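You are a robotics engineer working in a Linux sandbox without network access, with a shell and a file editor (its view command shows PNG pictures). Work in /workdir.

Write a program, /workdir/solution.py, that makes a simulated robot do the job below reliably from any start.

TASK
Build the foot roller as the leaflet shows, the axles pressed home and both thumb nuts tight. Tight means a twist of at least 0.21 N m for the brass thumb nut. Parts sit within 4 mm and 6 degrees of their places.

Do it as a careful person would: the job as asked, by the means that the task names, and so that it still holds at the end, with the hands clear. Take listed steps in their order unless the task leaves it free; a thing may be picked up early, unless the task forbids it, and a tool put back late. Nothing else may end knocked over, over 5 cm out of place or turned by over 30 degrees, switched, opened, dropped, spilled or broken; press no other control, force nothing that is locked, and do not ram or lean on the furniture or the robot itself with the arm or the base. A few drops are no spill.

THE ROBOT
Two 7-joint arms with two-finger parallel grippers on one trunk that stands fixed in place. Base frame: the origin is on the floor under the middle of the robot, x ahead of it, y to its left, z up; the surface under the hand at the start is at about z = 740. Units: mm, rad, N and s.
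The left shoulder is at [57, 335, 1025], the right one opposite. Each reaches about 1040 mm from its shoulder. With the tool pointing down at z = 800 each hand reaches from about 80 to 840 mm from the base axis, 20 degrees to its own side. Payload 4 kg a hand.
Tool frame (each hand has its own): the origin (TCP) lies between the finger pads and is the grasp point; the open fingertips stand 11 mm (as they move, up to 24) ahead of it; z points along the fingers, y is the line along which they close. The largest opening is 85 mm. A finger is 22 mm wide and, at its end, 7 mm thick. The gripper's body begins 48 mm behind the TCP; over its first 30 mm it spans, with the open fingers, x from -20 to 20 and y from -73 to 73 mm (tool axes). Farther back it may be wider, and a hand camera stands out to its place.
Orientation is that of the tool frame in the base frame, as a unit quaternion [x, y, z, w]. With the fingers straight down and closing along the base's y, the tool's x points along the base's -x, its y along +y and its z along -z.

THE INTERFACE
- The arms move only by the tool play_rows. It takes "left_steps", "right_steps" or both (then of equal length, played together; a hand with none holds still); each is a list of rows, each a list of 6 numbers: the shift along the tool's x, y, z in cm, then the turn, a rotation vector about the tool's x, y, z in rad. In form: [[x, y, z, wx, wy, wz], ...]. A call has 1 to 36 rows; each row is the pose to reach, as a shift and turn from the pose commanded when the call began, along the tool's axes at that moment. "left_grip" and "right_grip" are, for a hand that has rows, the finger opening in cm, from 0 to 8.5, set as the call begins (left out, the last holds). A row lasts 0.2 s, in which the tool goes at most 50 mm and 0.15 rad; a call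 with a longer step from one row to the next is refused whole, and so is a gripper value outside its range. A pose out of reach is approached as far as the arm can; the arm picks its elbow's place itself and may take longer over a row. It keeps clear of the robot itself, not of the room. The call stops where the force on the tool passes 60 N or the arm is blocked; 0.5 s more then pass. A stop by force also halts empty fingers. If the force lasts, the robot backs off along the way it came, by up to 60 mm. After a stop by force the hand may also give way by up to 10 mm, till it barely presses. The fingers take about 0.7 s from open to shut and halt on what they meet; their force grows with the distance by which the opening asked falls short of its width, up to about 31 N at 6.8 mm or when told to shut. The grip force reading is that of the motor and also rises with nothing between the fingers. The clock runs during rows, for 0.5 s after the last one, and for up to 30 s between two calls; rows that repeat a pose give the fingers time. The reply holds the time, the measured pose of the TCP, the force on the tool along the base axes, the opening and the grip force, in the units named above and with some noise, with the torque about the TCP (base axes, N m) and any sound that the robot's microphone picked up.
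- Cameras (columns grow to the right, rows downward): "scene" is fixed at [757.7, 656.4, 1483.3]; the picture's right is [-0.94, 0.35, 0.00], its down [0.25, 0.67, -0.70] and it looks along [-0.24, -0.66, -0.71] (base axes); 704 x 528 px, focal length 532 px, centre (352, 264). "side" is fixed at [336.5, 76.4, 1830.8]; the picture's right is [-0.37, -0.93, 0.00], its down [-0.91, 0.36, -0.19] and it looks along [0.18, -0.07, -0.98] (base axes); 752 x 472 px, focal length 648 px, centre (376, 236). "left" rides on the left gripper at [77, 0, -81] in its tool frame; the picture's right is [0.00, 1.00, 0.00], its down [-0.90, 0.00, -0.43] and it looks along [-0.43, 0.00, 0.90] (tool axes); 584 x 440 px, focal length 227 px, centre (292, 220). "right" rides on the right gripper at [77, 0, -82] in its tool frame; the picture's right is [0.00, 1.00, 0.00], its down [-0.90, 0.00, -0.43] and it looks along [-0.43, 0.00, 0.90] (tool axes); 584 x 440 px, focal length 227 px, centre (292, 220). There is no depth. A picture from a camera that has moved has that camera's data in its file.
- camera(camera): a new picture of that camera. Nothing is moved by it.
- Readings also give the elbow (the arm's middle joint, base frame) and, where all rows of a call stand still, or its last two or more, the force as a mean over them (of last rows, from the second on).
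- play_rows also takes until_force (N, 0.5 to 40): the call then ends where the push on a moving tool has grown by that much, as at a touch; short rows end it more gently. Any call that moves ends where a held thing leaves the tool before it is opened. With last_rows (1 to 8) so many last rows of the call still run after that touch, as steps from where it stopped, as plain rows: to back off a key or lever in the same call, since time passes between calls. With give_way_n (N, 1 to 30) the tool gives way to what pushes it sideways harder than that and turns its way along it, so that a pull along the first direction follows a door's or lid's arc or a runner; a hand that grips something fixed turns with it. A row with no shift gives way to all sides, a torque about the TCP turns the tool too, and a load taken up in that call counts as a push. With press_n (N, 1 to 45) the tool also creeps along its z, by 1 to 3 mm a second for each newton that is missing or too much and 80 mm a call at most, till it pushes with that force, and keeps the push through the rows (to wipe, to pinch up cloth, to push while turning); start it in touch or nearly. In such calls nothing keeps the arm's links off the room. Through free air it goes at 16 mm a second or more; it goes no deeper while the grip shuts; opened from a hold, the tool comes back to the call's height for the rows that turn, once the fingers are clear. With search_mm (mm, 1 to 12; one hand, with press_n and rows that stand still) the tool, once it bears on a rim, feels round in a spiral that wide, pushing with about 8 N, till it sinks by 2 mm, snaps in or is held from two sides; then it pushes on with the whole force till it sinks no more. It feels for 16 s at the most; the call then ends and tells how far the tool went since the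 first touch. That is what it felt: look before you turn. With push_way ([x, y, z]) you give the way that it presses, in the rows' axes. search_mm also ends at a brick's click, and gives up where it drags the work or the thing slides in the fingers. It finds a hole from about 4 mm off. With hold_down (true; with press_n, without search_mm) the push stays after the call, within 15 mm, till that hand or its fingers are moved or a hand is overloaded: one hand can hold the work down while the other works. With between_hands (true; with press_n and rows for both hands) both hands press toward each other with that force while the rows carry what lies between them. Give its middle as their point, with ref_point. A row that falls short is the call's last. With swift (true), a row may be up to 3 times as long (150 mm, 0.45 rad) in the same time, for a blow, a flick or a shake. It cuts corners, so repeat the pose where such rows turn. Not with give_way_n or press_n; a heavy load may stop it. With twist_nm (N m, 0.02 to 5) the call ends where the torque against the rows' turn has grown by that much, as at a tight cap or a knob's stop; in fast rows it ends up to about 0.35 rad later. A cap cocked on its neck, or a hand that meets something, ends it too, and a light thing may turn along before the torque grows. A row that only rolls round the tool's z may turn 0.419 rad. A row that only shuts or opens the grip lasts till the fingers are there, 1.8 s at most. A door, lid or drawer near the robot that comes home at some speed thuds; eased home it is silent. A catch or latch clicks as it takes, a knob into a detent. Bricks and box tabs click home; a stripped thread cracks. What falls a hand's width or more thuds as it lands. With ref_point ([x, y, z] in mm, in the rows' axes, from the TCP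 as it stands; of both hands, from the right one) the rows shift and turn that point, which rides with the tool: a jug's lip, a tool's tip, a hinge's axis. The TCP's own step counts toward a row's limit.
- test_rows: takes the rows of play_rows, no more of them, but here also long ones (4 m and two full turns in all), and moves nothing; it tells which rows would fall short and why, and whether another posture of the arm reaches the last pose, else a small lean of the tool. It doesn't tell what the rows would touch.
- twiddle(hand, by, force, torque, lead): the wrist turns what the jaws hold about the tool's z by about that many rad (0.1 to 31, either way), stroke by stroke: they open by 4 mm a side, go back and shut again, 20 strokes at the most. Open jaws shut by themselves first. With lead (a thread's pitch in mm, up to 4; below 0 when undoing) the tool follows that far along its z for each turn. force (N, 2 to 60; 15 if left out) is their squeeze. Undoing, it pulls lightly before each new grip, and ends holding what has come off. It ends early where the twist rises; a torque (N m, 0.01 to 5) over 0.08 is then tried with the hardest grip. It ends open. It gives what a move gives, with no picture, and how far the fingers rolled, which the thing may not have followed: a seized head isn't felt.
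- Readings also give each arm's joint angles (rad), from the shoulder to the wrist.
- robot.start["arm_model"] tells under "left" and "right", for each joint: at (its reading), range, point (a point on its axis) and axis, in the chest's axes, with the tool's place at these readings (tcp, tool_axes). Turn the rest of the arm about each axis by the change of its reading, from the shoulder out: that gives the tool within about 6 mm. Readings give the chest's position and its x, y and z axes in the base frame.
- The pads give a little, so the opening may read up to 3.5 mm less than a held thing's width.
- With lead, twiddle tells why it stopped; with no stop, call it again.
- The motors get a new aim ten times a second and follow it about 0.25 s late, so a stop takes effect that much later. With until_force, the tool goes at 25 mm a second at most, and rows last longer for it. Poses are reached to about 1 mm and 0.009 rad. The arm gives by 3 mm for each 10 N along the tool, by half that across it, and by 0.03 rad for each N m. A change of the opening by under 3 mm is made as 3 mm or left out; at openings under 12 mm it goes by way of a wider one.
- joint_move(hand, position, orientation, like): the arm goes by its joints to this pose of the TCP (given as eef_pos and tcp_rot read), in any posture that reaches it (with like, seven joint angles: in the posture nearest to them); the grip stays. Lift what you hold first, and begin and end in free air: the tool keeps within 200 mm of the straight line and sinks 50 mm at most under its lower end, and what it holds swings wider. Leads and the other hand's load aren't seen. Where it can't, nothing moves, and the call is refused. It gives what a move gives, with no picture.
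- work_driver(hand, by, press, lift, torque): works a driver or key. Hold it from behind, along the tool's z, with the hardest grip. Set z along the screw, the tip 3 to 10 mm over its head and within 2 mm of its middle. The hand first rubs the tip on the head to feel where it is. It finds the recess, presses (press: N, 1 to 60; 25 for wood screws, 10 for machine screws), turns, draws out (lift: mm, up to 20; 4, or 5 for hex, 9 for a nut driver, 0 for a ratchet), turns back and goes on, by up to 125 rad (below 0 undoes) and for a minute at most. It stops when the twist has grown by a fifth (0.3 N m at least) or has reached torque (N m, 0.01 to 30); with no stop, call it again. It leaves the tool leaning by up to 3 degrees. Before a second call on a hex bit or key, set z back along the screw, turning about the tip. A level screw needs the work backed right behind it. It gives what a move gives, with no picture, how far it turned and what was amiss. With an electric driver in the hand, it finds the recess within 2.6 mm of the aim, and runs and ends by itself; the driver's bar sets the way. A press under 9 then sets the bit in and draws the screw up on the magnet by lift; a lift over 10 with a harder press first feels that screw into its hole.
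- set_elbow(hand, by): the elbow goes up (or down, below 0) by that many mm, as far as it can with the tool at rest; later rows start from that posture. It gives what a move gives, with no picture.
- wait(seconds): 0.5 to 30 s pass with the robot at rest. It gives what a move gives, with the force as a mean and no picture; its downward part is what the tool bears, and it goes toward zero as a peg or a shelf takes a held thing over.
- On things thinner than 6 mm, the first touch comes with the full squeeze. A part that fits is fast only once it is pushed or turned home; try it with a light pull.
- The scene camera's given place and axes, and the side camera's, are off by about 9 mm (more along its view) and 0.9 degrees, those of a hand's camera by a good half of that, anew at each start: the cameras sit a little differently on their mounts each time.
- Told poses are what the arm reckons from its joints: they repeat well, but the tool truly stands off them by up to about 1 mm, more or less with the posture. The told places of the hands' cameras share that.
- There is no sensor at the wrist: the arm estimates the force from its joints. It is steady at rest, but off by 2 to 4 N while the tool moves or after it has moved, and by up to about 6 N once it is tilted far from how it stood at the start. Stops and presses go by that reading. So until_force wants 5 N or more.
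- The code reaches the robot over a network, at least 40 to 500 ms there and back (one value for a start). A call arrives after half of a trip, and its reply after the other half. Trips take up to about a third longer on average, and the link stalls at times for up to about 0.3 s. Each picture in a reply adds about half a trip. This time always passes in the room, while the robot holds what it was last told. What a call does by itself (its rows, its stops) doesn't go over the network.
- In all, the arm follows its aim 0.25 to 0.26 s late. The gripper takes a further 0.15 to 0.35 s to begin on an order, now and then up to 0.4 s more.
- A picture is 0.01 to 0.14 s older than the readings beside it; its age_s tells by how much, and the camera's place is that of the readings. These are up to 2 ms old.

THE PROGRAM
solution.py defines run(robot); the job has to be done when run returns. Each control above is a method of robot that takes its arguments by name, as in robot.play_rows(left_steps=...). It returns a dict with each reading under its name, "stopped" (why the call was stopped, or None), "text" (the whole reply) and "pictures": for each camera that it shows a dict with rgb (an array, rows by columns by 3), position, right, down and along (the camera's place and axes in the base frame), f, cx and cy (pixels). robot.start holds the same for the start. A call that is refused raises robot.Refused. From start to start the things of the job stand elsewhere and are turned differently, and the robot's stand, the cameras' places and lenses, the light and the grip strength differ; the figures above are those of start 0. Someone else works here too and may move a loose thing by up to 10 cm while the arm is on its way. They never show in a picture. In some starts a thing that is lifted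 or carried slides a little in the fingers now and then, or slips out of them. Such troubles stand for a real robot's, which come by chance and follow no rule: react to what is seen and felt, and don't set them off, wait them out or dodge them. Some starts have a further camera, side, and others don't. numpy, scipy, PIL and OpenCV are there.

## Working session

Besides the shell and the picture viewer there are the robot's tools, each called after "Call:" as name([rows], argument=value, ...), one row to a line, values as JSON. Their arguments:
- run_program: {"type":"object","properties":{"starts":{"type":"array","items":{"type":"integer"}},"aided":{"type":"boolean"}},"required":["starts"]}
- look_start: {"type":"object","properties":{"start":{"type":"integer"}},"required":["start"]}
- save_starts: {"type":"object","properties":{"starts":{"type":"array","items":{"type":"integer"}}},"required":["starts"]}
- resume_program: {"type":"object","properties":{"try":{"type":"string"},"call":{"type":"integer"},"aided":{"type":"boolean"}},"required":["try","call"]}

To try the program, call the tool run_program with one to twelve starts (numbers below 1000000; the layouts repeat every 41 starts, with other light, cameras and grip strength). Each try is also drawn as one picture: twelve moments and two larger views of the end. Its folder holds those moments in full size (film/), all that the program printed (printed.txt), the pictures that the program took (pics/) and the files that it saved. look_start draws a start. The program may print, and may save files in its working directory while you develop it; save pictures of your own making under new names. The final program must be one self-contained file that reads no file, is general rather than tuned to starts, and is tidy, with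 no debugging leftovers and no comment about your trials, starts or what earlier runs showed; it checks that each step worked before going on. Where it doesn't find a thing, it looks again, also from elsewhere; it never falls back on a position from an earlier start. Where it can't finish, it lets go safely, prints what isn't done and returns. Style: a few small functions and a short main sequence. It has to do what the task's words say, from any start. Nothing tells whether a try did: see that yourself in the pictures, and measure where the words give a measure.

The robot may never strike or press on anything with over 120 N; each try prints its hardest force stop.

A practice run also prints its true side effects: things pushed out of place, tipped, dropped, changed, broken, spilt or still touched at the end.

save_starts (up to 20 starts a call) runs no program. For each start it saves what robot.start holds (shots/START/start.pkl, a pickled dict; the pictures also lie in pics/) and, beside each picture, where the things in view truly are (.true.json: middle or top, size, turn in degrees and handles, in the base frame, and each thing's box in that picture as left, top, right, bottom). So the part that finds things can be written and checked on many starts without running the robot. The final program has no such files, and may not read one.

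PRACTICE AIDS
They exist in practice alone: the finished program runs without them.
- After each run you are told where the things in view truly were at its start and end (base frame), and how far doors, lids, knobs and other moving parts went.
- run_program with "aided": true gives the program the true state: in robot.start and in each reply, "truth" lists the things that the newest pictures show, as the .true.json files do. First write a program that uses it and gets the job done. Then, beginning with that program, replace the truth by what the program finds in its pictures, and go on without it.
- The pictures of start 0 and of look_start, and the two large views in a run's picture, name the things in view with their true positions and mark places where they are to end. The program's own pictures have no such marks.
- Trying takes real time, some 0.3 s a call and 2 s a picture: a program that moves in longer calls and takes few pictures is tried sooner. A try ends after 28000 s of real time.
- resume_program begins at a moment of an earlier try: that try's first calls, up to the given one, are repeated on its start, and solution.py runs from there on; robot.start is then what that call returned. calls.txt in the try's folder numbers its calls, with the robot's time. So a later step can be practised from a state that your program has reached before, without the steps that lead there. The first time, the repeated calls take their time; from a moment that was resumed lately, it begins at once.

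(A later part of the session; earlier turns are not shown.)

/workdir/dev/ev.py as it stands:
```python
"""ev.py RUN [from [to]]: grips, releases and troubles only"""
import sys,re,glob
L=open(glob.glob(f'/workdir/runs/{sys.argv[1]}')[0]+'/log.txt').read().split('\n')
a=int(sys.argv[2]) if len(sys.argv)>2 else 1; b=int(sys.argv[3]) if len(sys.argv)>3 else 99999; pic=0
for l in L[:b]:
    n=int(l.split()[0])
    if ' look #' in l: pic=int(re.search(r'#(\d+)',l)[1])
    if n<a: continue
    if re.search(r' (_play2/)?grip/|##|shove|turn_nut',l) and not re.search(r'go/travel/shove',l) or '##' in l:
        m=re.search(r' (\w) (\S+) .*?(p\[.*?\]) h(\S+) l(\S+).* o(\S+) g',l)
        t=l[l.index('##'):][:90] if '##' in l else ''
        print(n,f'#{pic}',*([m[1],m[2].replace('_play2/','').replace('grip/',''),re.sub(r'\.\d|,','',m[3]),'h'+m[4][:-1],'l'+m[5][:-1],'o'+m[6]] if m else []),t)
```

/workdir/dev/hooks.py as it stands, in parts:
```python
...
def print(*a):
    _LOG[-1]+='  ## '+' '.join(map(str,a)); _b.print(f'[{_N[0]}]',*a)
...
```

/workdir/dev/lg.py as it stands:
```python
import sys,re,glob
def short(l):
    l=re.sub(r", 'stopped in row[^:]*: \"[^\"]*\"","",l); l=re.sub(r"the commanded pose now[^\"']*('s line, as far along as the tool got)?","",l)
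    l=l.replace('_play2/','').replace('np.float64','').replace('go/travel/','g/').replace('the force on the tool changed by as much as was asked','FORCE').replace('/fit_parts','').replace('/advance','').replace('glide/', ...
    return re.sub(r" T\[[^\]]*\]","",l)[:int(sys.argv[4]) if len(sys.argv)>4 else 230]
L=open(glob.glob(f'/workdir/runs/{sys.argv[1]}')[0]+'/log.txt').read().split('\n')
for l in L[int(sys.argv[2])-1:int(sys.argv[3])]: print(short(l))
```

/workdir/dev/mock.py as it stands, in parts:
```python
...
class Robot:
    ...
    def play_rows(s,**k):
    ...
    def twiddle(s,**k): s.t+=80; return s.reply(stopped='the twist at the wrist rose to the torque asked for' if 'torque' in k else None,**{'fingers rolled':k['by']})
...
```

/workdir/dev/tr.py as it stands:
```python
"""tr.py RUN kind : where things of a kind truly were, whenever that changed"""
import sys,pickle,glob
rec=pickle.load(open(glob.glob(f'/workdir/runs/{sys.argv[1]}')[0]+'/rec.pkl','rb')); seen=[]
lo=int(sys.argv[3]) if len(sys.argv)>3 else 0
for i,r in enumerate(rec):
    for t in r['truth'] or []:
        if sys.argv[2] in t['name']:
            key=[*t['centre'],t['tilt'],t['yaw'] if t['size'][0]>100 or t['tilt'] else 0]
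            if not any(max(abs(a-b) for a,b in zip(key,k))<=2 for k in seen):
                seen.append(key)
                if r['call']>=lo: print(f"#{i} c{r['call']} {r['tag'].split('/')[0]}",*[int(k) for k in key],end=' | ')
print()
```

```bash
cd /workdir && python3 dev/ev.py 022_start18 500 760; python3 dev/lg.py 022_start18 576 608 250 | cut -c1-200 | grep -v "go/tighten"; python3 dev/lg.py 022_start18 626 646 250 | cut -c1-200;  python3 dev/tr.py 022_start18 frame 0; python3 dev/tr.py 022_start18 "side bar" 450; sed -n 596,599p runs/022_start18/calls.txt | cut -c1-900
```

```text
503 #141 r pick/clear_away/make_room/move_frame p[534 32 762] h1.88 l0.00 o52.1 
510 #142 r let_go/put_down/set_aside/clear_away p[509 36 761] h1.87 l0.00 o64.8 
518 #143 l hold_frame/lead_frame/move_frame p[679 -26 868] h-0.78 l0.15 o34.8 
520 #143 l let_go/lead_frame/move_frame p[653 -38 868] h-0.78 l0.14 o46.7 
552 #155 r pick p[510 37 762] h1.87 l0.00 o52.1 
562 #157 r let_go/mount p[614 46 889] h-1.12 l-0.00 o64.8 
569 #159 r pick p[462 -311 766] h0.05 l0.00 o26.7 
580 #162 r let_go/mount p[653 -40 913] h0.47 l0.00 o39.2 
589 #164 r turn_nut/tighten p[654 -39 914] h0.46 l-0.00 o41.3 
595 #164 l hold_frame/tighten p[573 136 913] h1.98 l-0.45 o5.7 
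596 #164 r turn_nut/tighten p[654 -39 913] h-2.52 l0.00 o41.3 
597 #164 r turn_nut/tighten p[654 -39 911] h-1.36 l-0.01 o41.3 
598 #164 r turn_nut/tighten p[652 -39 911] h-2.38 l-0.00 o42.1 
599 #164 r turn_nut/tighten p[648 -42 910] h-2.36 l-0.00 o41.6 
600 #164 l let_go/tighten p[573 136 913] h1.98 l-0.45 o18.1 
605 #164 r turn_nut/tighten p[649 -42 912] h3.05 l0.00 o41.6 ## Trouble: a nut does not run down its thread.
638 #173 l hold_frame/tighten p[650 -37 912] h1.26 l-0.45 o26.7 
639 #173 r turn_nut/tighten p[561 -209 915] h-1.06 l-0.00 o12.7 
640 #173 r let_go/turn_nut/tighten p[561 -209 915] h-1.06 l-0.00 o24.8 
641 #173 l let_go/tighten p[650 -37 912] h1.26 l-0.45 o39.2 
645 #173 l go/park/tighten p[267 336 1080] h0.00 l-0.00 o39.2 ## Trouble: a nut is off its stud.
684 #188 r pick p[647 -44 909] h0.45 l0.00 o27.5 
688 #190 ## Trouble: the frame is not where it was.
691 #190 r go/travel/put_down p[519 -108 907] h2.03 l-0.00 o26.5 ## Trouble: the right hand was stopped in row 1 (right hand): the force on the tool passed
692 #190 r go/travel/put_down p[519 -108 907] h2.27 l-0.01 o26.7 ## Trouble: the right hand was stopped in row 4 (right hand): the force on the tool passed
695 #190 r go/travel/put_down p[520 -108 906] h2.02 l-0.01 o26.7 ## Trouble: the right hand was stopped in row 1 (right hand): the force on the tool passed
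696 #190 r go/travel/put_down p[520 -108 906] h2.27 l-0.01 o26.7 ## Trouble: the right hand was stopped in row 4 (right hand): the force on the tool passed
699 #190 r go/travel/put_down p[519 -107 907] h2.02 l-0.00 o26.7 ## Trouble: the right hand was stopped in row 1 (right hand): the force on the tool passed
700 #190 r go/travel/put_down p[520 -108 907] h2.20 l-0.01 o26.5 ## Trouble: the right hand was stopped in row 3 (right hand): the force on the tool passed
703 #190 r go/travel/put_down p[519 -107 907] h2.02 l-0.00 o26.5 ## Trouble: the right hand was stopped in row 1 (right hand): the force on the tool passed
705 #190 r let_go/withdraw p[520 -107 907] h2.02 l-0.00 o39.2 
576 t960.3 r feel/<genexpr>/lower_onto/mount {'until_force': 8} p[654.9, -38.3, 919.6] h0.462 l0.001 F[0.6, -2.1, 2.6] o26.7 g23.5 q[0.4, 1.0, -0.3, 0.7, 0.3, 1.5, -0.1]
577 t977.8 r feel_round/lower_onto/mount {'press_n': 8, 'push_way': [-0.0014892330849943754, -0.00240599216150973, 0.9999959966852553], 'search_mm': 3} p[653.5, -40.0, 913.6] h0.454 l0.007 F[2.9, 2.1,
578 t979.1 r feel/lower_onto/mount {'until_force': 8} p[653.5, -40.0, 913.6] h0.471 l0.002 F[3.1, 2.4, 5.4] o26.5 g24.3 q[0.4, 1.0, -0.3, 0.7, 0.2, 1.5, -0.1]
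579 look #162 SL nut carried=False 0.85 dz0.0
580 t981.4 r grip/let_go/mount {'right_grip': 3.85} p[653.5, -40.0, 913.6] h0.471 l0.002 F[1.6, 0.1, -2.3] o39.2 g0.1 q[0.4, 1.0, -0.3, 0.7, 0.2, 1.5, -0.1]
581 t982.4 r rise/mount p[651.9, -41.5, 949.2] h0.471 l-0.007 F[1.5, -1.0, -1.8] o39.2 g0.0 q[0.4, 1.0, -0.3, 0.6, 0.2, 1.6, -0.1]
582 t983.3 r rise/mount p[653.6, -40.5, 957.1] h0.471 l-0.007 F[0.9, -0.7, -2.3] o39.2 g0.1 q[0.4, 1.0, -0.3, 0.6, 0.2, 1.6, -0.1]
583 look #163
584 t985.8 r g/look_from {'right_grip': 8.5} p[654.4, -39.1, 956.9] h0.460 l0.002 F[0.6, -0.9, -1.6] o85.3 g0.0 q[0.4, 1.0, -0.3, 0.6, 0.2, 1.6, -0.1]
585 t986.9 r g/look_from {'right_grip': 8.5} p[653.4, -38.3, 947.5] h0.460 l0.002 F[1.3, -0.4, -0.9] o85.3 g0.1 q[0.4, 1.0, -0.3, 0.6, 0.2, 1.6, -0.1]
586 look #164
587 t988.9 r approach/tighten {'right_grip': 3.9} p[654.1, -39.1, 936.3] h0.462 l0.000 F[1.2, -0.7, 0.4] o39.7 g0.1 q[0.4, 1.0, -0.3, 0.6, 0.2, 1.5, -0.1]
588 t990.8 r feel/tighten {'until_force': 8} p[653.9, -39.6, 914.8] h0.462 l0.000 F[1.9, 0.1, 0.4] o39.7 g0.0 q[0.4, 1.0, -0.3, 0.7, 0.2, 1.5, -0.1]
589 t1036.9 r turn_nut/tighten {'by': 9.42477796076938, 'lead': (1.0)} p[654.2, -39.8, 914.2] h0.460 l-0.009 F[0.8, -0.2, -1.6] o41.3 g0.1 {'fingers rolled': 9.425, 'strokes': 5} q[0.4, 1.0, -0.1, 0.7
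594 t1047.5 l feel/hold_frame/tighten {'until_force': 8} p[573.8, 136.4, 912.5] h1.981 l-0.452 F[0.3, 2.2, -2.3] o41.3 g0.0 q[0.3, 0.5, 0.3, 1.7, -0.8, 0.8, -1.6]
595 t1049.0 l grip/hold_frame/tighten {'left_grip': 0.0} p[573.5, 136.4, 913.7] h1.989 l-0.452 F[-0.2, 1.4, -2.8] o5.7 g22.3 q[0.3, 0.5, 0.3, 1.7, -0.8, 0.8, -1.6]
596 t1113.0 r turn_nut/tighten {'by': 31, 'lead': (1.0), 'torque': 0.45} p[654.3, -39.7, 913.0] h-2.520 l0.006 F[0.8, 0.0, 0.2] o41.3 g0.0 {'fingers rolled': 15.533, 'strokes': 6} q[0.6, 1.0, 0.4, 0.7
597 t1195.8 r turn_nut/tighten {'by': 31, 'lead': (1.0), 'torque': 0.45} p[654.5, -39.4, 911.4] h-1.367 l-0.013 F[1.0, -0.8, -0.3] o41.3 g0.0 {'fingers rolled': 14.556, 'strokes': 7} q[0.5, 1.0, 0.2, 
598 t1265.8 r turn_nut/tighten {'by': 31, 'lead': (1.0), 'torque': 0.45} p[652.7, -39.8, 911.8] h-2.384 l-0.004 F[0.3, -1.1, -1.4] o42.1 g0.1 {'fingers rolled': 13.614, 'strokes': 5} q[0.6, 1.0, 0.4, 
599 t1335.0 r turn_nut/tighten {'by': 31, 'lead': (1.0), 'torque': 0.45} p[648.9, -42.1, 910.8] h-2.362 l-0.001 F[1.8, 0.4, 0.1] o41.6 g0.1 {'fingers rolled': 12.566, 'strokes': 5} q[0.6, 1.0, 0.4, 0.
603 t1339.5 l rise/go/park p[573.2, 235.8, 960.3] h1.981 l-0.452 F[0.1, 0.3, -1.8] o18.1 g0.0 q[0.1, 0.5, 0.3, 1.6, -0.7, 1.0, -1.5]
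604 t1343.2 l go/park/tighten p[266.8, 333.3, 1080.8] h0.002 l0.004 F[0.2, -1.3, -0.3] o18.1 g0.1 q[0.2, -0.3, 0.1, 2.0, 0.0, 1.4, -0.0]
605 t1413.9 r turn_nut/tighten {'by': -31, 'lead': (-1.0)} p[649.5, -42.5, 912.7] h3.058 l0.002 F[0.3, -0.2, -2.4] o41.6 g0.1 {'fingers rolled': -14.853, 'strokes': 7} q[0.3, 1.0, -0.5, 0.7, 0.4, 1.5,
606 t1414.8 r rise/go/travel p[648.7, -42.5, 934.0] h3.058 l0.002 F[-0.4, 0.1, -2.7] o41.6 g0.1 q[0.3, 1.0, -0.5, 0.7, 0.4, 1.5, 2.4]
607 t1419.7 r g/look_from {'right_grip': 8.5} p[363.3, -271.6, 1034.9] h0.414 l0.113 F[2.3, -0.1, -2.3] o85.3 g0.0 q[0.0, -0.0, -0.1, 2.0, -0.0, 1.1, 0.3]
608 t1421.0 r g/look_from {'right_grip': 8.5} p[334.5, -293.2, 1044.3] h0.151 l0.121 F[1.1, 1.4, -2.8] o85.3 g0.0 q[-0.0, -0.1, -0.1, 2.0, -0.0, 1.2, 0.1]
626 t1450.8 l go/park/travel p[266.7, 335.6, 1080.4] h0.004 l0.002 F[0.9, 0.0, 1.0] o85.3 g0.1 q[0.3, -0.3, 0.2, 2.0, 0.1, 1.4, -0.1]
627 t1454.2 r g/look_from {'right_grip': 8.5} p[561.9, -211.5, 954.8] h0.237 l0.002 F[0.3, -0.1, -2.1] o85.3 g0.2 q[0.2, 0.6, -0.1, 1.4, 0.0, 1.2, -0.0]
628 t1455.3 r g/look_from {'right_grip': 8.5} p[562.7, -209.1, 952.9] h0.249 l0.002 F[0.1, -0.7, -1.7] o85.3 g0.0 q[0.2, 0.6, -0.1, 1.4, 0.0, 1.2, -0.0]
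629 t1456.4 r g/look_from {'right_grip': 8.5} p[561.5, -209.5, 947.4] h0.249 l-0.006 F[0.2, -0.7, -0.6] o85.3 g0.1 q[0.2, 0.6, -0.1, 1.4, 0.0, 1.2, -0.0]
630 look #173
631 t1458.5 r approach/tighten {'right_grip': 3.9} p[561.7, -208.6, 936.8] h0.237 l0.004 F[2.4, 0.6, -1.7] o39.7 g0.0 q[0.2, 0.6, -0.1, 1.4, 0.0, 1.1, -0.0]
632 t1460.4 r feel/tighten {'until_force': 8} p[561.6, -208.7, 914.6] h0.247 l0.001 F[0.9, 0.1, -0.5] o39.7 g0.1 q[0.2, 0.6, -0.1, 1.5, 0.0, 1.1, -0.0]
633 t1463.7 l go/tighten {'left_grip': (4.1)} p[650.6, 148.2, 960.6] h1.266 l-0.453 F[-0.1, -0.7, -2.0] o41.6 g0.1 q[0.2, 0.9, 0.3, 0.9, -0.6, 1.6, -1.2]
634 t1464.9 l go/tighten {'left_grip': (4.1)} p[650.1, 148.5, 957.1] h1.266 l-0.450 F[-1.6, 0.4, -2.1] o41.6 g0.1 q[0.2, 0.9, 0.3, 0.9, -0.6, 1.5, -1.2]
635 t1467.0 l go/tighten {'left_grip': (4.1)} p[649.9, -37.7, 935.2] h1.266 l-0.445 F[-0.7, 1.0, -1.6] o41.6 g0.1 q[0.4, 1.0, 0.3, 0.6, -0.7, 1.5, -1.5]
636 t1468.1 l go/tighten {'left_grip': (4.1)} p[651.1, -37.5, 934.2] h1.265 l-0.450 F[-1.7, 0.6, -2.2] o41.6 g0.1 q[0.4, 1.0, 0.3, 0.6, -0.7, 1.5, -1.5]
637 t1470.1 l feel/hold_frame/tighten {'until_force': 8} p[650.5, -37.9, 913.0] h1.263 l-0.450 F[-0.2, 0.2, -0.7] o41.6 g0.0 q[0.4, 1.0, 0.3, 0.7, -0.7, 1.5, -1.5]
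638 t1471.6 l grip/hold_frame/tighten {'left_grip': 0.0} p[650.5, -37.8, 912.9] h1.264 l-0.451 F[0.0, 0.2, -0.6] o26.7 g23.9 q[0.4, 1.0, 0.3, 0.7, -0.7, 1.5, -1.5]
639 t1551.4 r turn_nut/tighten {'by': 31, 'lead': (1.0), 'torque': 0.45} p[561.9, -209.6, 915.5] h-1.063 l-0.002 F[0.6, 0.2, -2.4] o12.7 g0.0 {'fingers rolled': 13.893, 'strokes': 9} q[0.4, 0.6, 0.3, 
640 t1552.7 r grip/let_go/turn_nut/tighten {'right_grip': 2.4699999999999998} p[561.9, -209.6, 915.5] h-1.063 l-0.002 F[0.6, 0.2, -2.4] o24.8 g0.1 q[0.4, 0.6, 0.3, 1.5, -0.2, 1.1, -1.2]
641 t1554.0 l grip/let_go/tighten {'left_grip': 3.87} p[650.3, -37.8, 912.8] h1.264 l-0.450 F[0.7, 0.7, -0.7] o39.2 g0.1 q[0.4, 1.0, 0.3, 0.7, -0.7, 1.5, -1.5]
642 t1555.0 l rise/go/tighten p[650.4, -37.8, 930.3] h1.265 l-0.448 F[-1.1, 0.5, -2.6] o39.2 g0.1 q[0.4, 1.0, 0.3, 0.6, -0.7, 1.5, -1.5]
643 t1556.7 l go/tighten p[649.8, 149.3, 957.4] h1.265 l-0.454 F[-0.3, 0.3, -1.7] o39.2 g0.0 q[0.2, 0.9, 0.2, 0.9, -0.6, 1.6, -1.2]
644 t1557.6 l rise/go/park p[650.8, 149.0, 962.0] h1.264 l-0.450 F[-0.5, 1.3, -3.1] o39.2 g0.1 q[0.2, 0.9, 0.2, 0.9, -0.6, 1.6, -1.2]
645 t1560.8 l go/park/tighten p[267.7, 336.4, 1080.6] h0.000 l-0.004 F[1.1, -1.3, -0.4] o39.2 g0.1 q[0.3, -0.3, 0.2, 2.0, 0.1, 1.4, -0.1]  ## Trouble: a nut is off its stud.
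646 t1561.7 r rise/go/travel p[561.7, -209.2, 928.5] h-1.065 l0.000 F[0.5, -0.1, -2.6] o24.8 g0.0 q[0.4, 0.6, 0.3, 1.4, -0.2, 1.1, -1.2]
#0 c7 look_from 604 39 817 0 -69 | #132 c479 look_from 629 53 817 0 -57 | #144 c523 look_from 614 46 817 0 -64 | #165 c609 look_from 606 -126 817 0 63 | #190 c688 mount 502 -267 835 8 42 | 
#123 c451 look_from 533 32 748 0 108 | #143 c515 look_from 510 37 748 0 107 | #157 c557 mount 615 47 923 1 -65 | #158 c565 pick 614 47 875 0 -64 | #165 c609 look_from 605 -126 875 0 62 | #190 c688 mount 495 -272 892 8 42 | 
596 1113.0 s twiddle
597 1195.8 s twiddle
598 1265.8 s twiddle
599 1335.0 s twiddle
```

```bash
cd /workdir && cat > solution.py <<'E'
import numpy as np
def run(robot):
    s='right'
    def show(tag,r):
        print(tag,r['clock'],r[s+'_eef_pos'],'F',r[s+'_contact_force'],'T',r[s+'_wrist_torque'],'o',r[s+'_opening'],'g',r[s+'_finger_force'],'q7',r[s+'_joint angles'][6],'LF',r['left_contact_force'],r.get('stopped'),r.get('fingers rolled'),r.get('strokes'),r.get('heard'))
        return r
    def tw(by,**k):
        return show(f'tw {by} {k}',robot.twiddle(hand=s,by=by,lead=float(np.sign(by)),**k))
    def roll(a,step,**k):
        n=int(abs(a)/step)+1
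        rows=[[0,0,0,0,0,a*(i+1)/n] for i in range(n)]
        return show(f'roll {a} {k}',robot.play_rows(right_steps=rows+rows[-1:]*2,**k))
    def grip(o): return show(f'grip {o}',robot.play_rows(right_steps=[[0]*6]*3,right_grip=o))
    def own(r):
        q=r[s+'_joint angles'][6]
        if abs(q-.6)>.1: roll(q-.6,.3)
        grip(0); grip(0); roll(1.2,.06,twist_nm=.45); show('wait',robot.wait(seconds=1)); grip(4.0); return grip(4.0)
    r=show('start',robot.start)
    r=own(r); r=own(r)
    r=tw(10,torque=.45,force=60)
    r=tw(10,torque=.45,force=30)
    r=tw(10,torque=.45)
    r=own(r)
    r=tw(-8)
    r=own(r)
    r=tw(-12,force=60)
    r=own(r)
    r=tw(31,torque=.45,force=60)
    if not r['stopped']: r=tw(31,torque=.45,force=60)
    r=own(r)
E
```

```text
(no output)
```

Call:
resume_program(try="022_start10", call=459, aided=true)

```text
start 10: the program ran to its end; ended at 1637 s after 49 calls; force stops 0; side effects: rol base is still touched; picture: runs/023_start10/film.png
truly, at the start (base frame, mm): foot roller frame middle [603.0, -171.0, 817.0], turned 165.0 degrees; wooden side bar middle [393.0, 58.0, 748.0], turned -85.0 degrees; pale ribbed roller middle [601.0, 19.0, 767.0], turned -153.0 degrees; pale ribbed roller middle [549.0, 288.0, 767.0], turned -139.0 degrees; pale ribbed roller middle [461.0, 294.0, 767.0], turned 17.0 degrees; pale ribbed roller middle [514.0, 182.0, 767.0], turned 5.0 degrees; dark knobbed roller middle [648.0, 101.0, 767.0], turned -120.0 degrees; dark knobbed roller middle [394.0, 239.0, 767.0], turned 131.0 degrees; dark knobbed roller middle [498.0, -55.0, 767.0], turned 12.0 degrees; dark knobbed roller middle [701.0, -97.0, 767.0], turned -36.0 degrees; red fluted roller middle [380.0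, -401.0, 758.0], turned 153.0 degrees; red fluted roller middle [535.0, -485.0, 758.0], turned 137.0 degrees; red fluted roller middle [394.0, -246.0, 758.0], turned -173.0 degrees; steel axle middle [551.0, -315.0, 812.0], turned 169.0 degrees; steel axle middle [542.0, -364.0, 812.0], turned 169.0 degrees; steel axle middle [533.0, -413.0, 812.0], turned 169.0 degrees
truly, at the end (base frame, mm): foot roller frame middle [609.0, -153.0, 817.0], turned 149.0 degrees; wooden side bar middle [609.0, -153.0, 875.0], turned 148.0 degrees; pale ribbed roller middle [689.0, -203.0, 785.0], turned 179.0 degrees; pale ribbed roller middle [528.0, -104.0, 785.0], turned 158.0 degrees; pale ribbed roller middle [529.0, -104.0, 839.0], turned -29.0 degrees; pale ribbed roller middle [689.0, -203.0, 839.0], turned -46.0 degrees; dark knobbed roller middle [568.0, -128.0, 839.0], turned -150.0 degrees; dark knobbed roller middle [649.0, -179.0, 839.0], turned 49.0 degrees; dark knobbed roller middle [568.0, -129.0, 785.0], turned 7.0 degrees; dark knobbed roller middle [650.0, -178.0, 785.0], turned -91.0 degrees; red fluted roller middle [609.0, -153.0, 812.0], turned 135.0 degrees; red fluted roller middle [610.0, -153.0, 776.0], turned 120.0 degrees; red fluted roller middle [610.0, -153.0, 847.0], turned -80.0 degrees; steel axle middle [569.0, -129.0, 813.0], turned 170.0 degrees; steel axle middle [609.0, -153.0, 813.0], turned 170.0 degrees; steel axle middle [649.0, -178.0, 813.0], turned 177.0 degrees
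 -1.658 4 None
roll 0.238 {} 1464.8 [693.1, -196.5, 910.1] F [-0.3, 2.1, 0.7] T [-0.11, 0.1, 0.15] o 42.0 g 0.1 q7 0.665 LF [-1.7, 0.7, 0.2] None None None None
grip 0 1466.8 [692.8, -196.4, 909.9] F [-2.0, 2.0, 1.3] T [-0.32, -0.02, 0.17] o 26.9 g 19.1 q7 0.667 LF [-1.3, 0.3, 0.3] None None None None
grip 0 1468.3 [692.8, -196.4, 909.9] F [-1.6, 2.5, 0.8] T [-0.23, 0.04, 0.01] o 26.9 g 19.5 q7 0.668 LF [-1.5, 0.5, 0.3] None None None None
roll 1.2 {'twist_nm': 0.45} 1470.2 [692.6, -196.5, 909.8] F [-1.0, 1.6, 1.2] T [-0.35, -0.05, -0.1] o 27.6 g 19.5 q7 0.539 LF [-1.5, 0.5, 0.3] stopped in row 3 (right hand): the torque grew by the amount asked; the commanded pose is now the measured one None None None
wait 1472.2 [692.6, -196.5, 909.8] F [-0.6, 1.4, 1.3] T [-0.28, 0.05, -0.08] o 27.6 g 20.1 q7 0.541 LF [-1.4, 0.4, 0.2] None None None None
grip 4.0 1474.0 [692.6, -196.5, 909.8] F [-0.8, 1.2, 1.2] T [-0.31, -0.01, -0.03] o 40.1 g 0.0 q7 0.541 LF [-1.4, 0.4, 0.2] None None None None
grip 4.0 1475.5 [692.6, -196.5, 909.8] F [-0.7, 1.2, 1.3] T [-0.31, 0.01, -0.03] o 40.1 g 0.2 q7 0.541 LF [-1.4, 0.4, 0.2] None None None None
tw 31 {'torque': 0.45, 'force': 60} 1540.5 [691.8, -196.9, 909.6] F [0.2, 1.2, -0.1] T [-0.24, 0.31, 0.03] o 42.0 g 0.1 q7 -2.66 LF [-2.0, 0.5, 0.0] None 13.09 5 None
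tw 31 {'torque': 0.45, 'force': 60} 1613.6 [689.9, -201.9, 909.8] F [-1.1, 0.2, -0.3] T [0.06, 0.01, 0.19] o 40.8 g 0.2 q7 -2.78 LF [-2.6, 0.6, 0.0] None 12.741 5 None
roll -3.38 {} 1617.9 [689.0, -202.1, 909.9] F [0.3, 2.0, -1.3] T [-0.03, 0.32, -0.04] o 40.8 g 0.1 q7 0.038 LF [-2.5, 0.7, 0.0] None None None None
grip 0 1620.0 [689.8, -202.8, 910.1] F [2.2, 0.2, -0.6] T [-0.17, 0.27, -0.03] o 27.6 g 19.8 q7 0.037 LF [-2.4, 1.0, 0.0] None None None None
grip 0 1621.5 [689.7, -202.7, 910.1] F [1.7, 0.1, -0.4] T [-0.26, 0.16, 0.09] o 27.6 g 20.1 q7 0.037 LF [-2.3, 1.0, 0.0] None None None None
roll 1.2 {'twist_nm': 0.45} 1630.5 [689.5, -202.3, 909.7] F [-0.8, -0.3, -1.5] T [-0.09, -0.16, 0.3] o 27.6 g 20.1 q7 -1.087 LF [-1.3, 2.2, 0.3] None None None None
wait 1632.4 [689.5, -202.3, 909.7] F [-0.9, -0.2, -1.5] T [-0.08, -0.16, 0.27] o 27.6 g 19.9 q7 -1.087 LF [-1.5, 1.9, 0.4] None None None None
grip 4.0 1635.0 [689.7, -202.0, 910.2] F [0.0, -0.3, -0.2] T [0.23, 0.14, 0.19] o 40.1 g 0.1 q7 -1.087 LF [-1.3, 1.6, 0.2] None None None None
grip 4.0 1636.5 [689.7, -202.0, 910.2] F [0.0, -0.2, -0.1] T [0.23, 0.15, 0.19] o 40.1 g 0.1 q7 -1.087 LF [-1.2, 1.5, 0.2] None None None None
```

```bash
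cd /workdir; sed -E 's/ None//g; s/ LF \[[^]]*\]//; s/; the commanded.*one//' runs/023_start10/printed.txt | cut -c1-250 | head -38
```

```text
start 1146.8 [695.0, -195.6, 909.3] F [-1.3, 0.8, -1.0] T [0.02, 0.0, 0.19] o 42.7 g 0.0 q7 -2.738 12.566 5
roll -3.338 {} 1151.1 [695.2, -196.0, 908.5] F [0.2, 1.8, -0.5] T [-0.22, 0.27, 0.13] o 42.7 g 0.0 q7 0.106
grip 0 1152.9 [695.6, -196.9, 908.8] F [1.8, -0.1, 0.4] T [-0.15, 0.14, 0.08] o 27.1 g 19.9 q7 0.105
grip 0 1154.5 [695.6, -196.9, 908.8] F [2.1, -0.1, 0.2] T [-0.1, 0.2, -0.06] o 27.1 g 19.6 q7 0.105
roll 1.2 {'twist_nm': 0.45} 1163.2 [695.0, -196.4, 908.4] F [-0.5, 0.9, -0.5] T [-0.1, -0.01, 0.03] o 27.1 g 19.8 q7 -1.026
wait 1165.1 [694.9, -196.4, 908.4] F [-0.7, 1.2, -0.3] T [-0.09, -0.03, 0.03] o 27.1 g 19.4 q7 -1.026
grip 4.0 1167.3 [694.4, -195.6, 908.5] F [-0.9, -0.2, 0.6] T [0.0, -0.19, 0.18] o 40.8 g 0.1 q7 -1.028
grip 4.0 1168.8 [694.3, -195.6, 908.5] F [-0.9, -0.1, 0.7] T [-0.03, -0.19, 0.2] o 40.8 g 0.0 q7 -1.028
roll -1.6280000000000001 {} 1171.7 [694.9, -196.1, 908.4] F [0.4, 1.4, 0.4] T [-0.35, 0.15, 0.25] o 40.8 g 0.1 q7 0.456
grip 0 1173.6 [694.1, -195.5, 908.7] F [-1.8, 3.4, 0.5] T [-0.43, 0.23, 0.05] o 27.6 g 19.5 q7 0.456
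grip 0 1175.1 [694.1, -195.5, 908.7] F [-1.8, 3.4, 0.3] T [-0.46, 0.19, 0.09] o 27.6 g 20.3 q7 0.456
roll 1.2 {'twist_nm': 0.45} 1183.0 [694.9, -196.3, 908.4] F [-0.5, -0.2, 0.5] T [0.08, 0.06, 0.16] o 27.1 g 19.6 q7 -0.677
wait 1185.0 [694.9, -196.3, 908.4] F [-0.6, -0.2, 0.5] T [0.1, 0.03, 0.1] o 27.1 g 19.9 q7 -0.679
grip 4.0 1186.9 [695.0, -196.3, 908.4] F [-0.6, 0.2, 0.4] T [0.08, 0.06, -0.11] o 40.3 g 0.1 q7 -0.688
grip 4.0 1188.4 [694.9, -196.3, 908.4] F [-0.6, 0.1, 0.4] T [0.09, 0.04, -0.11] o 40.3 g 0.1 q7 -0.688
tw 10 {'torque': 0.45, 'force': 60} 1249.5 [693.7, -198.9, 907.9] F [0.1, 0.2, -1.1] T [0.1, 0.16, 0.2] o 41.3 g 0.1 q7 -0.951 10.001 5
tw 10 {'torque': 0.45, 'force': 30} 1296.9 [692.7, -198.0, 907.4] F [-0.9, -1.1, -1.2] T [0.37, 0.09, 0.18] o 41.3 g 0.0 q7 -0.531 it turns too hard, or the strokes slip, at about 0.39 N m 5.184 5
tw 10 {'torque': 0.45} 1330.6 [690.5, -199.9, 908.0] F [0.7, -0.8, -1.4] T [0.24, 0.31, 0.08] o 42.0 g 0.0 q7 -0.613 it turns too hard, or the strokes slip, at about 0.40 N m 2.566 4
roll -1.213 {} 1333.1 [690.2, -199.9, 907.8] F [-0.3, 1.2, -1.6] T [0.03, 0.15, 0.17] o 42.5 g 0.1 q7 0.257
grip 0 1335.1 [690.7, -200.3, 908.2] F [2.3, 0.2, -1.3] T [-0.29, 0.16, 0.23] o 28.1 g 20.0 q7 0.255
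grip 0 1336.6 [690.7, -200.3, 908.2] F [1.8, -0.1, -1.3] T [-0.41, 0.0, 0.33] o 28.1 g 20.2 q7 0.255
roll 1.2 {'twist_nm': 0.45} 1342.1 [690.3, -200.0, 907.8] F [-1.4, 1.3, 0.2] T [-0.03, -0.09, 0.37] o 28.1 g 20.0 q7 -0.866
wait 1344.0 [690.3, -200.1, 907.8] F [-1.4, 1.5, 0.4] T [-0.04, -0.07, 0.36] o 28.1 g 20.1 q7 -0.866
grip 4.0 1345.8 [690.3, -200.0, 907.9] F [-1.3, 1.8, 0.3] T [-0.08, -0.11, 0.21] o 40.1 g 0.1 q7 -0.874
grip 4.0 1347.3 [690.3, -200.1, 907.8] F [-1.3, 1.8, 0.3] T [-0.08, -0.11, 0.21] o 40.1 g 0.1 q7 -0.874
tw -8 {} 1423.4 [693.4, -195.8, 910.1] F [-2.5, -0.7, -0.2] T [0.09, -0.09, 0.18] o 42.7 g 0.0 q7 -2.014 -7.994 8
roll -2.614 {} 1427.0 [693.0, -195.7, 909.9] F [-0.2, -1.4, 0.2] T [0.32, 0.26, -0.07] o 42.7 g 0.1 q7 0.201
grip 0 1429.1 [693.4, -196.1, 910.1] F [1.2, -2.3, 0.7] T [0.19, 0.0, 0.04] o 27.6 g 20.4 q7 0.201
grip 0 1430.6 [693.4, -196.1, 910.1] F [1.4, -2.6, 1.1] T [0.24, 0.12, 0.01] o 27.6 g 20.0 q7 0.201
roll 1.2 {'twist_nm': 0.45} 1433.9 [693.5, -196.2, 910.0] F [-0.5, -1.4, 0.0] T [0.04, 0.1, 0.1] o 27.6 g 19.2 q7 -0.126 stopped in row 7 (right hand): the torque grew by the amount asked
wait 1435.8 [693.5, -196.2, 910.0] F [-1.6, -0.3, 0.1] T [0.04, 0.14, 0.07] o 27.6 g 19.9 q7 -0.124
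grip 4.0 1437.8 [693.5, -196.2, 910.1] F [-0.7, -0.5, 0.1] T [0.09, 0.14, 0.05] o 39.6 g 0.0 q7 -0.124
grip 4.0 1439.2 [693.5, -196.2, 910.1] F [-0.4, -0.5, 0.1] T [0.09, 0.18, 0.07] o 39.6 g 0.0 q7 -0.124
tw -12 {'force': 60} 1463.3 [693.0, -196.3, 910.5] F [-1.2, 0.1, 0.3] T [0.09, 0.0, 0.13] o 42.0 g 0.1 q7 0.838 it turns too hard, or the strokes slip, at about 0.39 N m -1.658 4
roll 0.238 {} 1464.8 [693.1, -196.5, 910.1] F [-0.3, 2.1, 0.7] T [-0.11, 0.1, 0.15] o 42.0 g 0.1 q7 0.665
grip 0 1466.8 [692.8, -196.4, 909.9] F [-2.0, 2.0, 1.3] T [-0.32, -0.02, 0.17] o 26.9 g 19.1 q7 0.667
grip 0 1468.3 [692.8, -196.4, 909.9] F [-1.6, 2.5, 0.8] T [-0.23, 0.04, 0.01] o 26.9 g 19.5 q7 0.668
roll 1.2 {'twist_nm': 0.45} 1470.2 [692.6, -196.5, 909.8] F [-1.0, 1.6, 1.2] T [-0.35, -0.05, -0.1] o 27.6 g 19.5 q7 0.539 stopped in row 3 (right hand): the torque grew by the amount asked
```

```bash
cd /workdir && cat runs/022_start24/printed.txt | cut -c1-200; python3 dev/lg.py 022_start24 637 650 260 | sed -E 's/ q\[.*\]//' | cut -c1-260; echo; cat runs/022_start14/printed.txt | cut -c1-160
```

```text
[61] PRACTICE DROP axle [ 621. -274.  802.]
[62] Trouble: the axle slipped out of the right hand.
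[140] Trouble: there is no room beside the axle.
[218] Trouble: the pale is not where it was.
[365] PRACTICE DROP red [ 562. -173.  877.]
[366] Trouble: the red slipped out of the right hand.
[543] Trouble: the bar has shifted in the fingers.
[645] Trouble: the nut slipped out of the right hand.
[646] Trouble: the right hand was stopped in row 1 (right hand): the held thing left the tool; the commanded pose is now the measured one.
[674] Trouble: no such part is in sight.
[702] Trouble: no such part is in sight.
[732] Trouble: no such part is in sight.
[759] Trouble: no such part is in sight.
[787] Trouble: no such part is in sight.
[816] Trouble: no such part is in sight.
[843] Trouble: no such part is in sight.
[852] CUT OFF
637 t1281.0 r rise/go/travel p[488.7, -108.7, 934.7] h-0.514 l-0.005 F[1.1, 0.0, 0.5] o40.8 g0.0
638 t1282.8 r g/pick {'right_grip': (4.1)} p[400.4, -134.9, 933.6] h-0.531 l0.449 F[1.0, 0.3, -0.4] o41.3 g0.0
639 look #173
640 t1285.2 r pick p[399.6, -135.7, 787.2] h-0.528 l0.452 F[0.5, -1.1, 1.4] o41.3 g0.2
641 look #174
642 t1287.3 r feel/pick {'until_force': 8} p[401.2, -135.3, 768.2] h-0.528 l0.452 F[0.4, -0.9, 2.2] o40.8 g0.1
643 t1288.6 r grip/pick {'right_grip': 0.0} p[401.2, -135.6, 768.1] h-0.527 l0.445 F[0.9, -1.0, 1.1] o28.0 g23.9
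644 look #175 SL nut carried=False 0.95 dz0.0
645 t1290.9 r rise/go/travel p[400.3, -135.0, 885.3] h-0.527 l0.443 F[0.2, -2.0, -0.5] o0.0 g14.7 {'stopped': 'stopped in row 3 (right hand): the held thing left the tool; the commanded pose is now the measured one', 'heard': 'thud'} q[1.4, 0.4, 0.7, 2.1, 0.3,
646 t1291.7 r rise/go/travel p[400.5, -135.5, 903.4] h-0.524 l0.442 F[-0.3, -1.1, -1.8] o0.0 g14.8 {'stopped': 'stopped in row 1 (right hand): the held thing left the tool; the commanded pose is now the measured one', 'heard': 'thud'} q[1.4, 0.4, 0.7, 2.1, 0.3
647 t1292.6 r rise/go/travel p[399.9, -135.8, 930.6] h-0.526 l0.442 F[1.4, -1.0, -0.7] o0.0 g13.8
648 t1294.9 r g/look_from {'right_grip': 8.5} p[277.1, -266.8, 1045.5] h0.302 l0.117 F[1.3, -2.2, 1.0] o85.1 g0.0
649 t1297.4 r raise_elbow/g/look_from/overlook/survey {'by': 200} p[277.5, -266.6, 1045.7] h0.299 l0.117 F[0.2, -2.7, 0.4] o85.1 g0.0 {'right hand out of reach, approached as far as the arm can': 'row 1'}
650 look #176

[129] Trouble: the pale is not where it was.
[231] Trouble: the dark slipped out of the left hand.
[262] Trouble: there is no room beside the dark.
[264] Trouble: there is no room beside the dark.
[266] Trouble: there is no room beside the dark.
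[268] Trouble: there is no room beside the dark.
[270] Trouble: there is no room beside the dark.
[272] Trouble: there is no room beside the dark.
[274] Trouble: there is no room beside the dark.
[324] Trouble: the dark slipped out of the left hand.
[390] Trouble: the dark slipped out of the right hand.
[390] Stopped after too many attempts. Not done: dark on seat 1 is missing; red on seat 0 is missing; bar on seat 0 is missing; nut on seat -2 is missing; nut o
```

```bash
cd /workdir && python3 dev/lg.py 022_start14 222 233 260 | sed -E 's/ q\[.*\]//' | cut -c1-200; python3 dev/lg.py 022_start14 258 282 260 | sed -E 's/ q\[.*\]//' | cut -c1-170; python3 dev/ev.py 022_start14 276 400; python3 dev/tr.py 022_start14 dark 200; cat dev/off.py; cat dev/t24.py; sed -n 1,40p dev/t26.py
```

```text
222 look #56
223 t379.6 l g/pick {'left_grip': (4.9)} p[557.0, 81.6, 936.1] h-0.993 l-0.004 F[-0.8, 0.6, -0.7] o49.7 g0.0
224 t380.7 l g/pick {'left_grip': (4.9)} p[557.4, 80.1, 934.0] h-0.994 l0.003 F[1.7, 0.0, 0.5] o49.7 g0.0
225 look #57
226 t382.6 l pick p[556.5, 81.3, 829.0] h-0.994 l0.004 F[1.3, 0.5, -1.9] o49.7 g0.0
227 look #58
228 t385.2 l feel/pick {'until_force': 8} p[556.5, 80.2, 795.4] h-0.994 l-0.004 F[0.7, -0.4, 1.1] o49.7 g0.2
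229 t386.7 l grip/pick {'left_grip': 0.0} p[556.4, 80.2, 795.4] h-0.994 l-0.004 F[0.7, -0.4, 1.1] o33.6 g38.2
230 look #59 SL dark carried=False 0.67 dz0.0
231 t388.4 l rise/go/travel p[556.8, 80.6, 870.3] h-0.994 l-0.004 F[1.7, 0.7, -0.4] o0.0 g30.8 {'stopped': 'stopped in row 2 (left hand): the held thing left the tool; the commanded pose is now the me
232 t389.5 l rise/go/travel p[556.9, 80.8, 928.7] h-0.994 l-0.001 F[0.4, 0.2, -0.3] o0.0 g30.9
233 t392.0 l g/look_from {'left_grip': 8.5} p[333.8, 292.9, 1044.7] h-0.147 l0.119 F[2.5, 0.3, 1.6] o85.2 g0.1
258 t427.2 l g/look_from {'left_grip': 8.5} p[536.7, 195.3, 950.4] h-0.284 l0.153 F[1.4, -1.3, -0.3] o85.2 g0.0
259 look #70
260 t432.2 l g/pick {'left_grip': (4.1)} p[544.0, 54.2, 934.4] h0.916 l-0.451 F[-0.1, 0.1, -0.5] o40.8 g0.1
261 t433.2 l g/pick {'left_grip': (4.1)} p[543.9, 54.3, 934.6] h0.926 l-0.451 F[-0.2, -0.2, 0.1] o40.8 g0.1
262 look #71  ## Trouble: there is no room beside the dark.
263 t437.2 l g/pick {'left_grip': (7.6932503525602725)} p[533.0, 44.5, 933.9] h1.644 l-0.303 F[2.1, 0.0, -0.7] o76.8 g0.1
264 look #72  ## Trouble: there is no room beside the dark.
265 t441.4 l g/pick {'left_grip': (4.9)} p[546.3, 56.4, 933.8] h0.992 l-0.600 F[0.8, -0.4, -2.3] o48.7 g0.0
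266 look #73  ## Trouble: there is no room beside the dark.
267 t445.0 l g/pick {'left_grip': (7.6932503525602725)} p[532.5, 45.0, 934.4] h1.651 l-0.450 F[1.1, -0.3, -0.1] o76.8 g0.1
268 look #74  ## Trouble: there is no room beside the dark.
269 t448.2 l g/pick {'left_grip': (4.9)} p[544.4, 55.3, 933.3] h1.009 l-0.453 F[1.4, -0.2, -2.2] o48.7 g0.1
270 look #75  ## Trouble: there is no room beside the dark.
271 t451.7 l g/pick {'left_grip': (7.6932503525602725)} p[533.5, 46.4, 934.4] h1.658 l-0.598 F[1.2, 0.2, 0.2] o76.8 g0.1
272 look #76  ## Trouble: there is no room beside the dark.
273 t454.9 l g/pick {'left_grip': (4.9)} p[545.0, 55.5, 934.1] h1.028 l-0.601 F[1.1, 0.6, 0.0] o48.7 g0.1
274 look #77  ## Trouble: there is no room beside the dark.
275 t461.5 l g/pick {'left_grip': (6.700068898560988)} p[537.6, 50.4, 933.4] h-1.396 l0.525 F[1.5, 1.5, 1.8] o66.7 g0.0
276 t463.1 l g/pick {'left_grip': (6.700068898560988)} p[534.8, 48.8, 934.4] h-1.881 l0.749 F[0.0, -0.4, 0.9] o66.7 g0.0
277 look #78
278 t465.1 l pick p[538.9, 55.5, 809.5] h-1.874 l0.752 F[2.0, 0.9, 1.9] o66.7 g0.0
279 look #79
280 t468.3 l feel/pick {'until_force': 8} p[540.4, 55.5, 764.0] h-1.875 l0.751 F[0.8, 0.5, 1.3] o66.7 g0.1
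281 t469.8 l grip/pick {'left_grip': 0.0} p[540.4, 55.6, 764.4] h-1.873 l0.753 F[1.4, 0.0, 2.1] o34.3 g38.7
282 t471.3 l rise/go/travel p[539.8, 55.4, 939.3] h-1.872 l0.749 F[1.7, -1.0, 1.0] o34.3 g39.3
281 #79 l pick p[540 55 764] h-1.87 l0.75 o34.3 
286 #79 l let_go/put_down/set_aside p[584 90 764] h-1.87 l0.75 o46.1 
321 #92 l pick p[655 -35 796] h-0.55 l0.15 o34.3 
324 #93 l go/travel/mount p[553 -46 953] h0.41 l0.15 o0.0 ## Trouble: the dark slipped out of the left hand.
374 #112 r pick p[650 -34 766] h-2.17 l-0.44 o34.8 
381 #112 r let_go/put_down/set_aside p[635 -44 777] h2.05 l1.12 o46.3 
388 #114 r pick p[631 -37 794] h0.48 l-0.00 o33.6 
390 #115 r rise/go/travel p[631 -37 856] h0.48 l0.00 o0.0 ## Trouble: the dark slipped out of the right hand.  ## Stopped after too many attempts. N
#51 c204 mount 477 -141 785 0 0 | #56 c222 mount 477 -140 839 0 0 | #60 c234 look_from 537 48 766 63 86 | #80 c290 look_from 578 81 757 90 160 | #94 c327 look_from 656 -25 757 90 145 | #113 c384 pick 631 -36 767 180 24 | 
"""offline helpers: load the sources and a run's pictures"""
import sys,glob,pickle,json,os,re
sys.path.insert(0,'/workdir/dev')
exec(''.join(open(f).read() for f in sorted(glob.glob('/workdir/src/*.py'))),globals())
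from lay import things as truth_of
np.set_printoptions(precision=2,suppress=True,linewidth=200)
class Lazy(Picture):
    @cached_property
    def rgb(s): return np.asarray(cv2.imread(s.file)[:,:,::-1],np.float32)
    def free(s):
        for k in ('rgb','tints','bare'): s.__dict__.pop(k,None)
        s.masks={}
def load(run,live=False):
    run=glob.glob(f'/workdir/runs/{run}')[0]
    rec=pickle.load(open(run+'/rec.pkl','rb'))
    files=[f for f in sorted(glob.glob(run+'/pics/*.png'),key=lambda f:int(os.path.basename(f).split('_')[0])) if not os.path.basename(f).startswith('000') and ('left' in f or 'right' in f)]
    files=files[len(files)-len(rec):]
    mounts={'left':np.zeros(6),'right':np.zeros(6)}; out=[]
    for i,(r,f) in enumerate(zip(rec,files)):
        shot=dict(r['shot'],rgb=0)
        p=Lazy(shot,mounts[r['side']],r['tcp'],r['axes'],r['opening']); del p.rgb; p.file=f; p.side=r['side']; p.tag=r['tag']; p.truth=r['truth']; p.index=i; p.rec=r; out.append(p)
        if live: mounts[r['side']][:]=r['mount']
    return out,mounts
def bgr(p): return np.ascontiguousarray(p.rgb[:,:,::-1].astype(np.uint8))
def sheet(ims,cols,name='v.jpg'):
    ims=list(ims)
    while len(ims)%cols: ims.append(np.zeros_like(ims[0]))
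    cv2.imwrite('/workdir/dev/'+name,np.vstack([np.hstack(ims[i:i+cols]) for i in range(0,len(ims),cols)]),[1,90])
COL={'table':(120,60,0),'grey':(130,130,130),'paper':(255,255,255),'wood':(90,180,255),'red':(0,0,255),'dark':(140,0,140),'brass':(0,255,0)}
def classes(p):
    o=np.zeros(p.rgb.shape,np.uint8)
    for k,c in COL.items(): o[p.mask(k)>0]=c
    o[p.open_view<.5]//=3
    return o
def calibrated(s):
    """survey pictures of run 007 with calibrated mounts (cached)"""
    P,m=load(f'007_start{s}'); f=f'/workdir/dev/cal{s}.pkl'
    if not os.path.exists(f):
        B=find_boards(P[:4]+P[10:14],['frame','bar'])
        for side,o in (('left',0),('right',10)):
            b=min(B,key=lambda b:flat(b.at-SHOULDER[side])); c=Thing(b.kind,b.at,b.yaw)
            fit_board(c,P[o:o+10],m[side],reaches=(16,10,6,3,2,2))
        pickle.dump(m,open(f,'wb'))
        P,m=load(f'007_start{s}')
    for k,v in pickle.load(open(f,'rb')).items(): m[k][:]=v
    return P
def ray(p,px):
    og,ax=p.camera(); d=ax@np.r_[(np.array(px,float)-p.middle)/p.focal,1]; return og,d/np.linalg.norm(d)
def meet(*rays):
    A=sum(np.eye(3)-np.outer(d,d) for o,d in rays); return np.linalg.solve(A,sum((np.eye(3)-np.outer(d,d))@o for o,d in rays))
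def draw(im,p,t,col=(0,255,0),k=1):
    h=cv2.convexHull(((p.project(t.corners())+.5)*k-.5).astype(np.float32)*16).astype(np.int32); cv2.polylines(im,[h],True,col,1,cv2.LINE_AA,4)
def crop(p,at,things=(),half=45,k=3,mask=None,gain=1.6):
    im=np.clip(bgr(p)*gain,0,255).astype(np.uint8)
    if mask: im[p.mask(mask)>0]=im[p.mask(mask)>0]//2+np.array([120,0,120],np.uint8)
    im=cv2.resize(im,None,fx=k,fy=k,interpolation=cv2.INTER_CUBIC)
    for t,c in zip(things,((0,255,0),(0,0,255),(255,255,0),(0,255,255))):
        if t: draw(im,p,t,c,k)
    return cv2.getRectSubPix(im,(2*half*k,2*half*k),tuple(map(float,p.project(at)*k)))
NAME={'foot roller frame':'frame','wooden side bar':'bar','pale ribbed roller':'pale','dark knobbed roller':'dark','red fluted roller':'red','brass thumb nut':'nut','steel axle':'axle'}
def groups(P):
    G=[];i=0
    while i<len(P):
        tag=P[i].tag.split('/')
        n=8 if tag[1]=='overlook' else 3 if tag[1]=='inspect' else 1
        if n>1: G.append(P[i:i+n])
        i+=n
    return G
def true_things(g):
    out=[]
    for t in {(t['name'],*np.round(np.array(t['centre'])/6)):t for p in g for t in p.truth}.values():
        k=NAME[t['name']]; c=t['centre']
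        th=Thing(k,[*c[:2],TABLE if k=='frame' else c[2]-SIZE[k][2]/2],np.radians(t['yaw']))
        if k=='frame': th.parts=[Thing('post',[s*PITCH,0,0]) for s in(-2,2)]
        if t['tilt']>45: th.size=on_side(k); th.at[2]=c[2]-th.size[2]/2
        th.raw=t
        if all(o.kind!=k or np.linalg.norm(o.at-th.at)>8 for o in out): out.append(th)
    return out
"""t24.py RUN[:first pic] ... : replays the survey at/after that picture offline"""
import sys; sys.path.insert(0,'/workdir/dev')
from off import *
def desc(t): return f"{t.kind}{t.middle.round().astype(int)}y{np.degrees(wrap(t.yaw,np.pi)):.0f}{'L'*t.is_lying}"+(f"p{t.pitch:.2f}" if t.pitch else '')
def replay(run,firsts,quiet=False):
  P,m=load(run,True); G=groups(P); S=[g for g in G if len(g)==8]
  for first in firsts:
    w=World(); w.read_large_things(S[0]); g=next(g for g in S if g[0].index>=first)
    if first:
        T=true_things(g); fr=[t for t in T if t.kind=='frame'][0]; f=w.one('frame'); f.at,f.yaw=fr.at,f.yaw+wrap(fr.yaw-f.yaw,np.pi)
        for t in T:
            for s in STEPS.get(t.kind,[[]])[0]:
                if flat(t.at-f.place(s*PITCH))<5 and t.raw['tilt']%180<10: w.fill(t.kind,s)
        h=w.one('holder'); h.parts=[q for q in h.parts if q.kind!='axle' or any(t.kind=='axle' and flat(t.at-h.place(*q.at))<8 for t in T)]
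    w.read_large_things(g); w.read_small_things(g); out=[]
    for bar in w.loose('bar'):
        b=replace(bar); mm=fit(b,nearest(g,bar,3),w.others(bar),(4,2,2)); out.append(f'bar{mm[0]/mm[1]:.2f}')
        if not refit(bar,nearest(g,bar,3),w.others(bar)): w.forget(bar)
    for kind in filter(w.missing,STEPS):
        out.append(f'MISS {kind}:')
        for r in w.suspects(kind,g):
            if not w.missing(kind): break
            c=[q for q in G if len(q)==3 and q[0].index>g[0].index and flat((q[0].tcp+q[2].tcp)/2-r.at)<90]
            close=c[0] if c else nearest(g,r,3); w.read_small_things(close,r.at)
            part=w.missing(kind) and fit_stray(r,close,w.pieces()); out.append(f"{r.at.astype(int)}{'c' if c else ''}->{part and desc(part)}")
            if part: w.things.append(part); out.append(f'take={w.can_take(part)}')
    odd=[f"{t.kind}{t.raw['centre']}t{t.raw['tilt']}" for t in true_things(g) if 3<t.raw['tilt']<177]
    if not quiet: print(run[4:],first,*out,*odd and ['TRUE']+odd,flush=True)
  return w,g,G
if __name__=='__main__':
  for a in sys.argv[1:]:
    run,*f=a.split(':'); replay(run,list(map(int,f)) or [0])
"""t26.py RUN.. : fit_stray metrics on every distinct true stray"""
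import sys; sys.path.insert(0,'/workdir/dev')
import off
from off import *
from t24 import desc
src=open('/workdir/src/d_fit.py').read(); src=src[src.index('def fit_stray'):]
i=src.rindex('    return '); exec(src[:i]+"    M[:]=[part,score/area,taken_in(part,layers,1.8)/score,cover(part,pictures,known)]\n"+src[i:],off.__dict__); off.M=M=[]
def world_at(G,g):
    w=World(); w.read_large_things(G[0])
    T=true_things(g); fr=[t for t in T if t.kind=='frame'][0]; f=w.one('frame'); f.at,f.yaw=fr.at,f.yaw+wrap(fr.yaw-f.yaw,np.pi)
    for t in T:
        for s in STEPS.get(t.kind,[[]])[0]:
            if flat(t.at-f.place(s*PITCH))<5 and (t.raw['tilt']+10)%180<20: w.fill(t.kind,s)
    h=w.one('holder'); h.parts=[q for q in h.parts if q.kind!='axle' or any(t.kind=='axle' and flat(t.at-h.place(*q.at))<8 for t in T)]
    w.read_large_things(g); w.read_small_things(g); return w,T
if __name__=='__main__':
  for run in sys.argv[1:]:
    P,m=load(run,True); G=groups(P); done=[]
    for k,g in enumerate(G):
        if len(g)!=8: continue
        odd=[t for t in true_things(g) if 10<t.raw['tilt']<170 and t.kind!='bar']
        if not odd or len(done)>5 or any(flat(odd[0].at-d)<12 for d in done): continue
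        t=odd[0]; done.append(t.at); w,T=world_at(G,g); R=w.suspects(t.kind,g)
        n=[i for i,r in enumerate(R) if flat(r.at-t.at)<50]; C=list(itertools.takewhile(lambda q:len(q)==3,G[k+1:]))
        if not n or not C: print(run[4:],g[0].index,t.kind,'NO SUSPECT' if C else 'no close'); continue
        c=min(C,key=lambda q:flat((q[0].tcp+q[2].tcp)/2-t.at)); w.read_small_things(c,R[n[0]].at); ok=off.fit_stray(R[n[0]],c,w.pieces()); p=M[0]
        d=turned(p.middle-t.raw['centre'],-p.yaw)
        print(run[9:],g[0].index,t.kind,f"rank{n[0]} {'ok' if ok else 'REJ'} err{d.round().astype(int)} p{p.pitch:.2f}/{np.radians(t.raw['tilt']-90):.2f} area{M[1]:.2f} halo{M[2]:.2f} cov{M[3]:.2f}",flush=True)
        for q in g+c: q.free()
```

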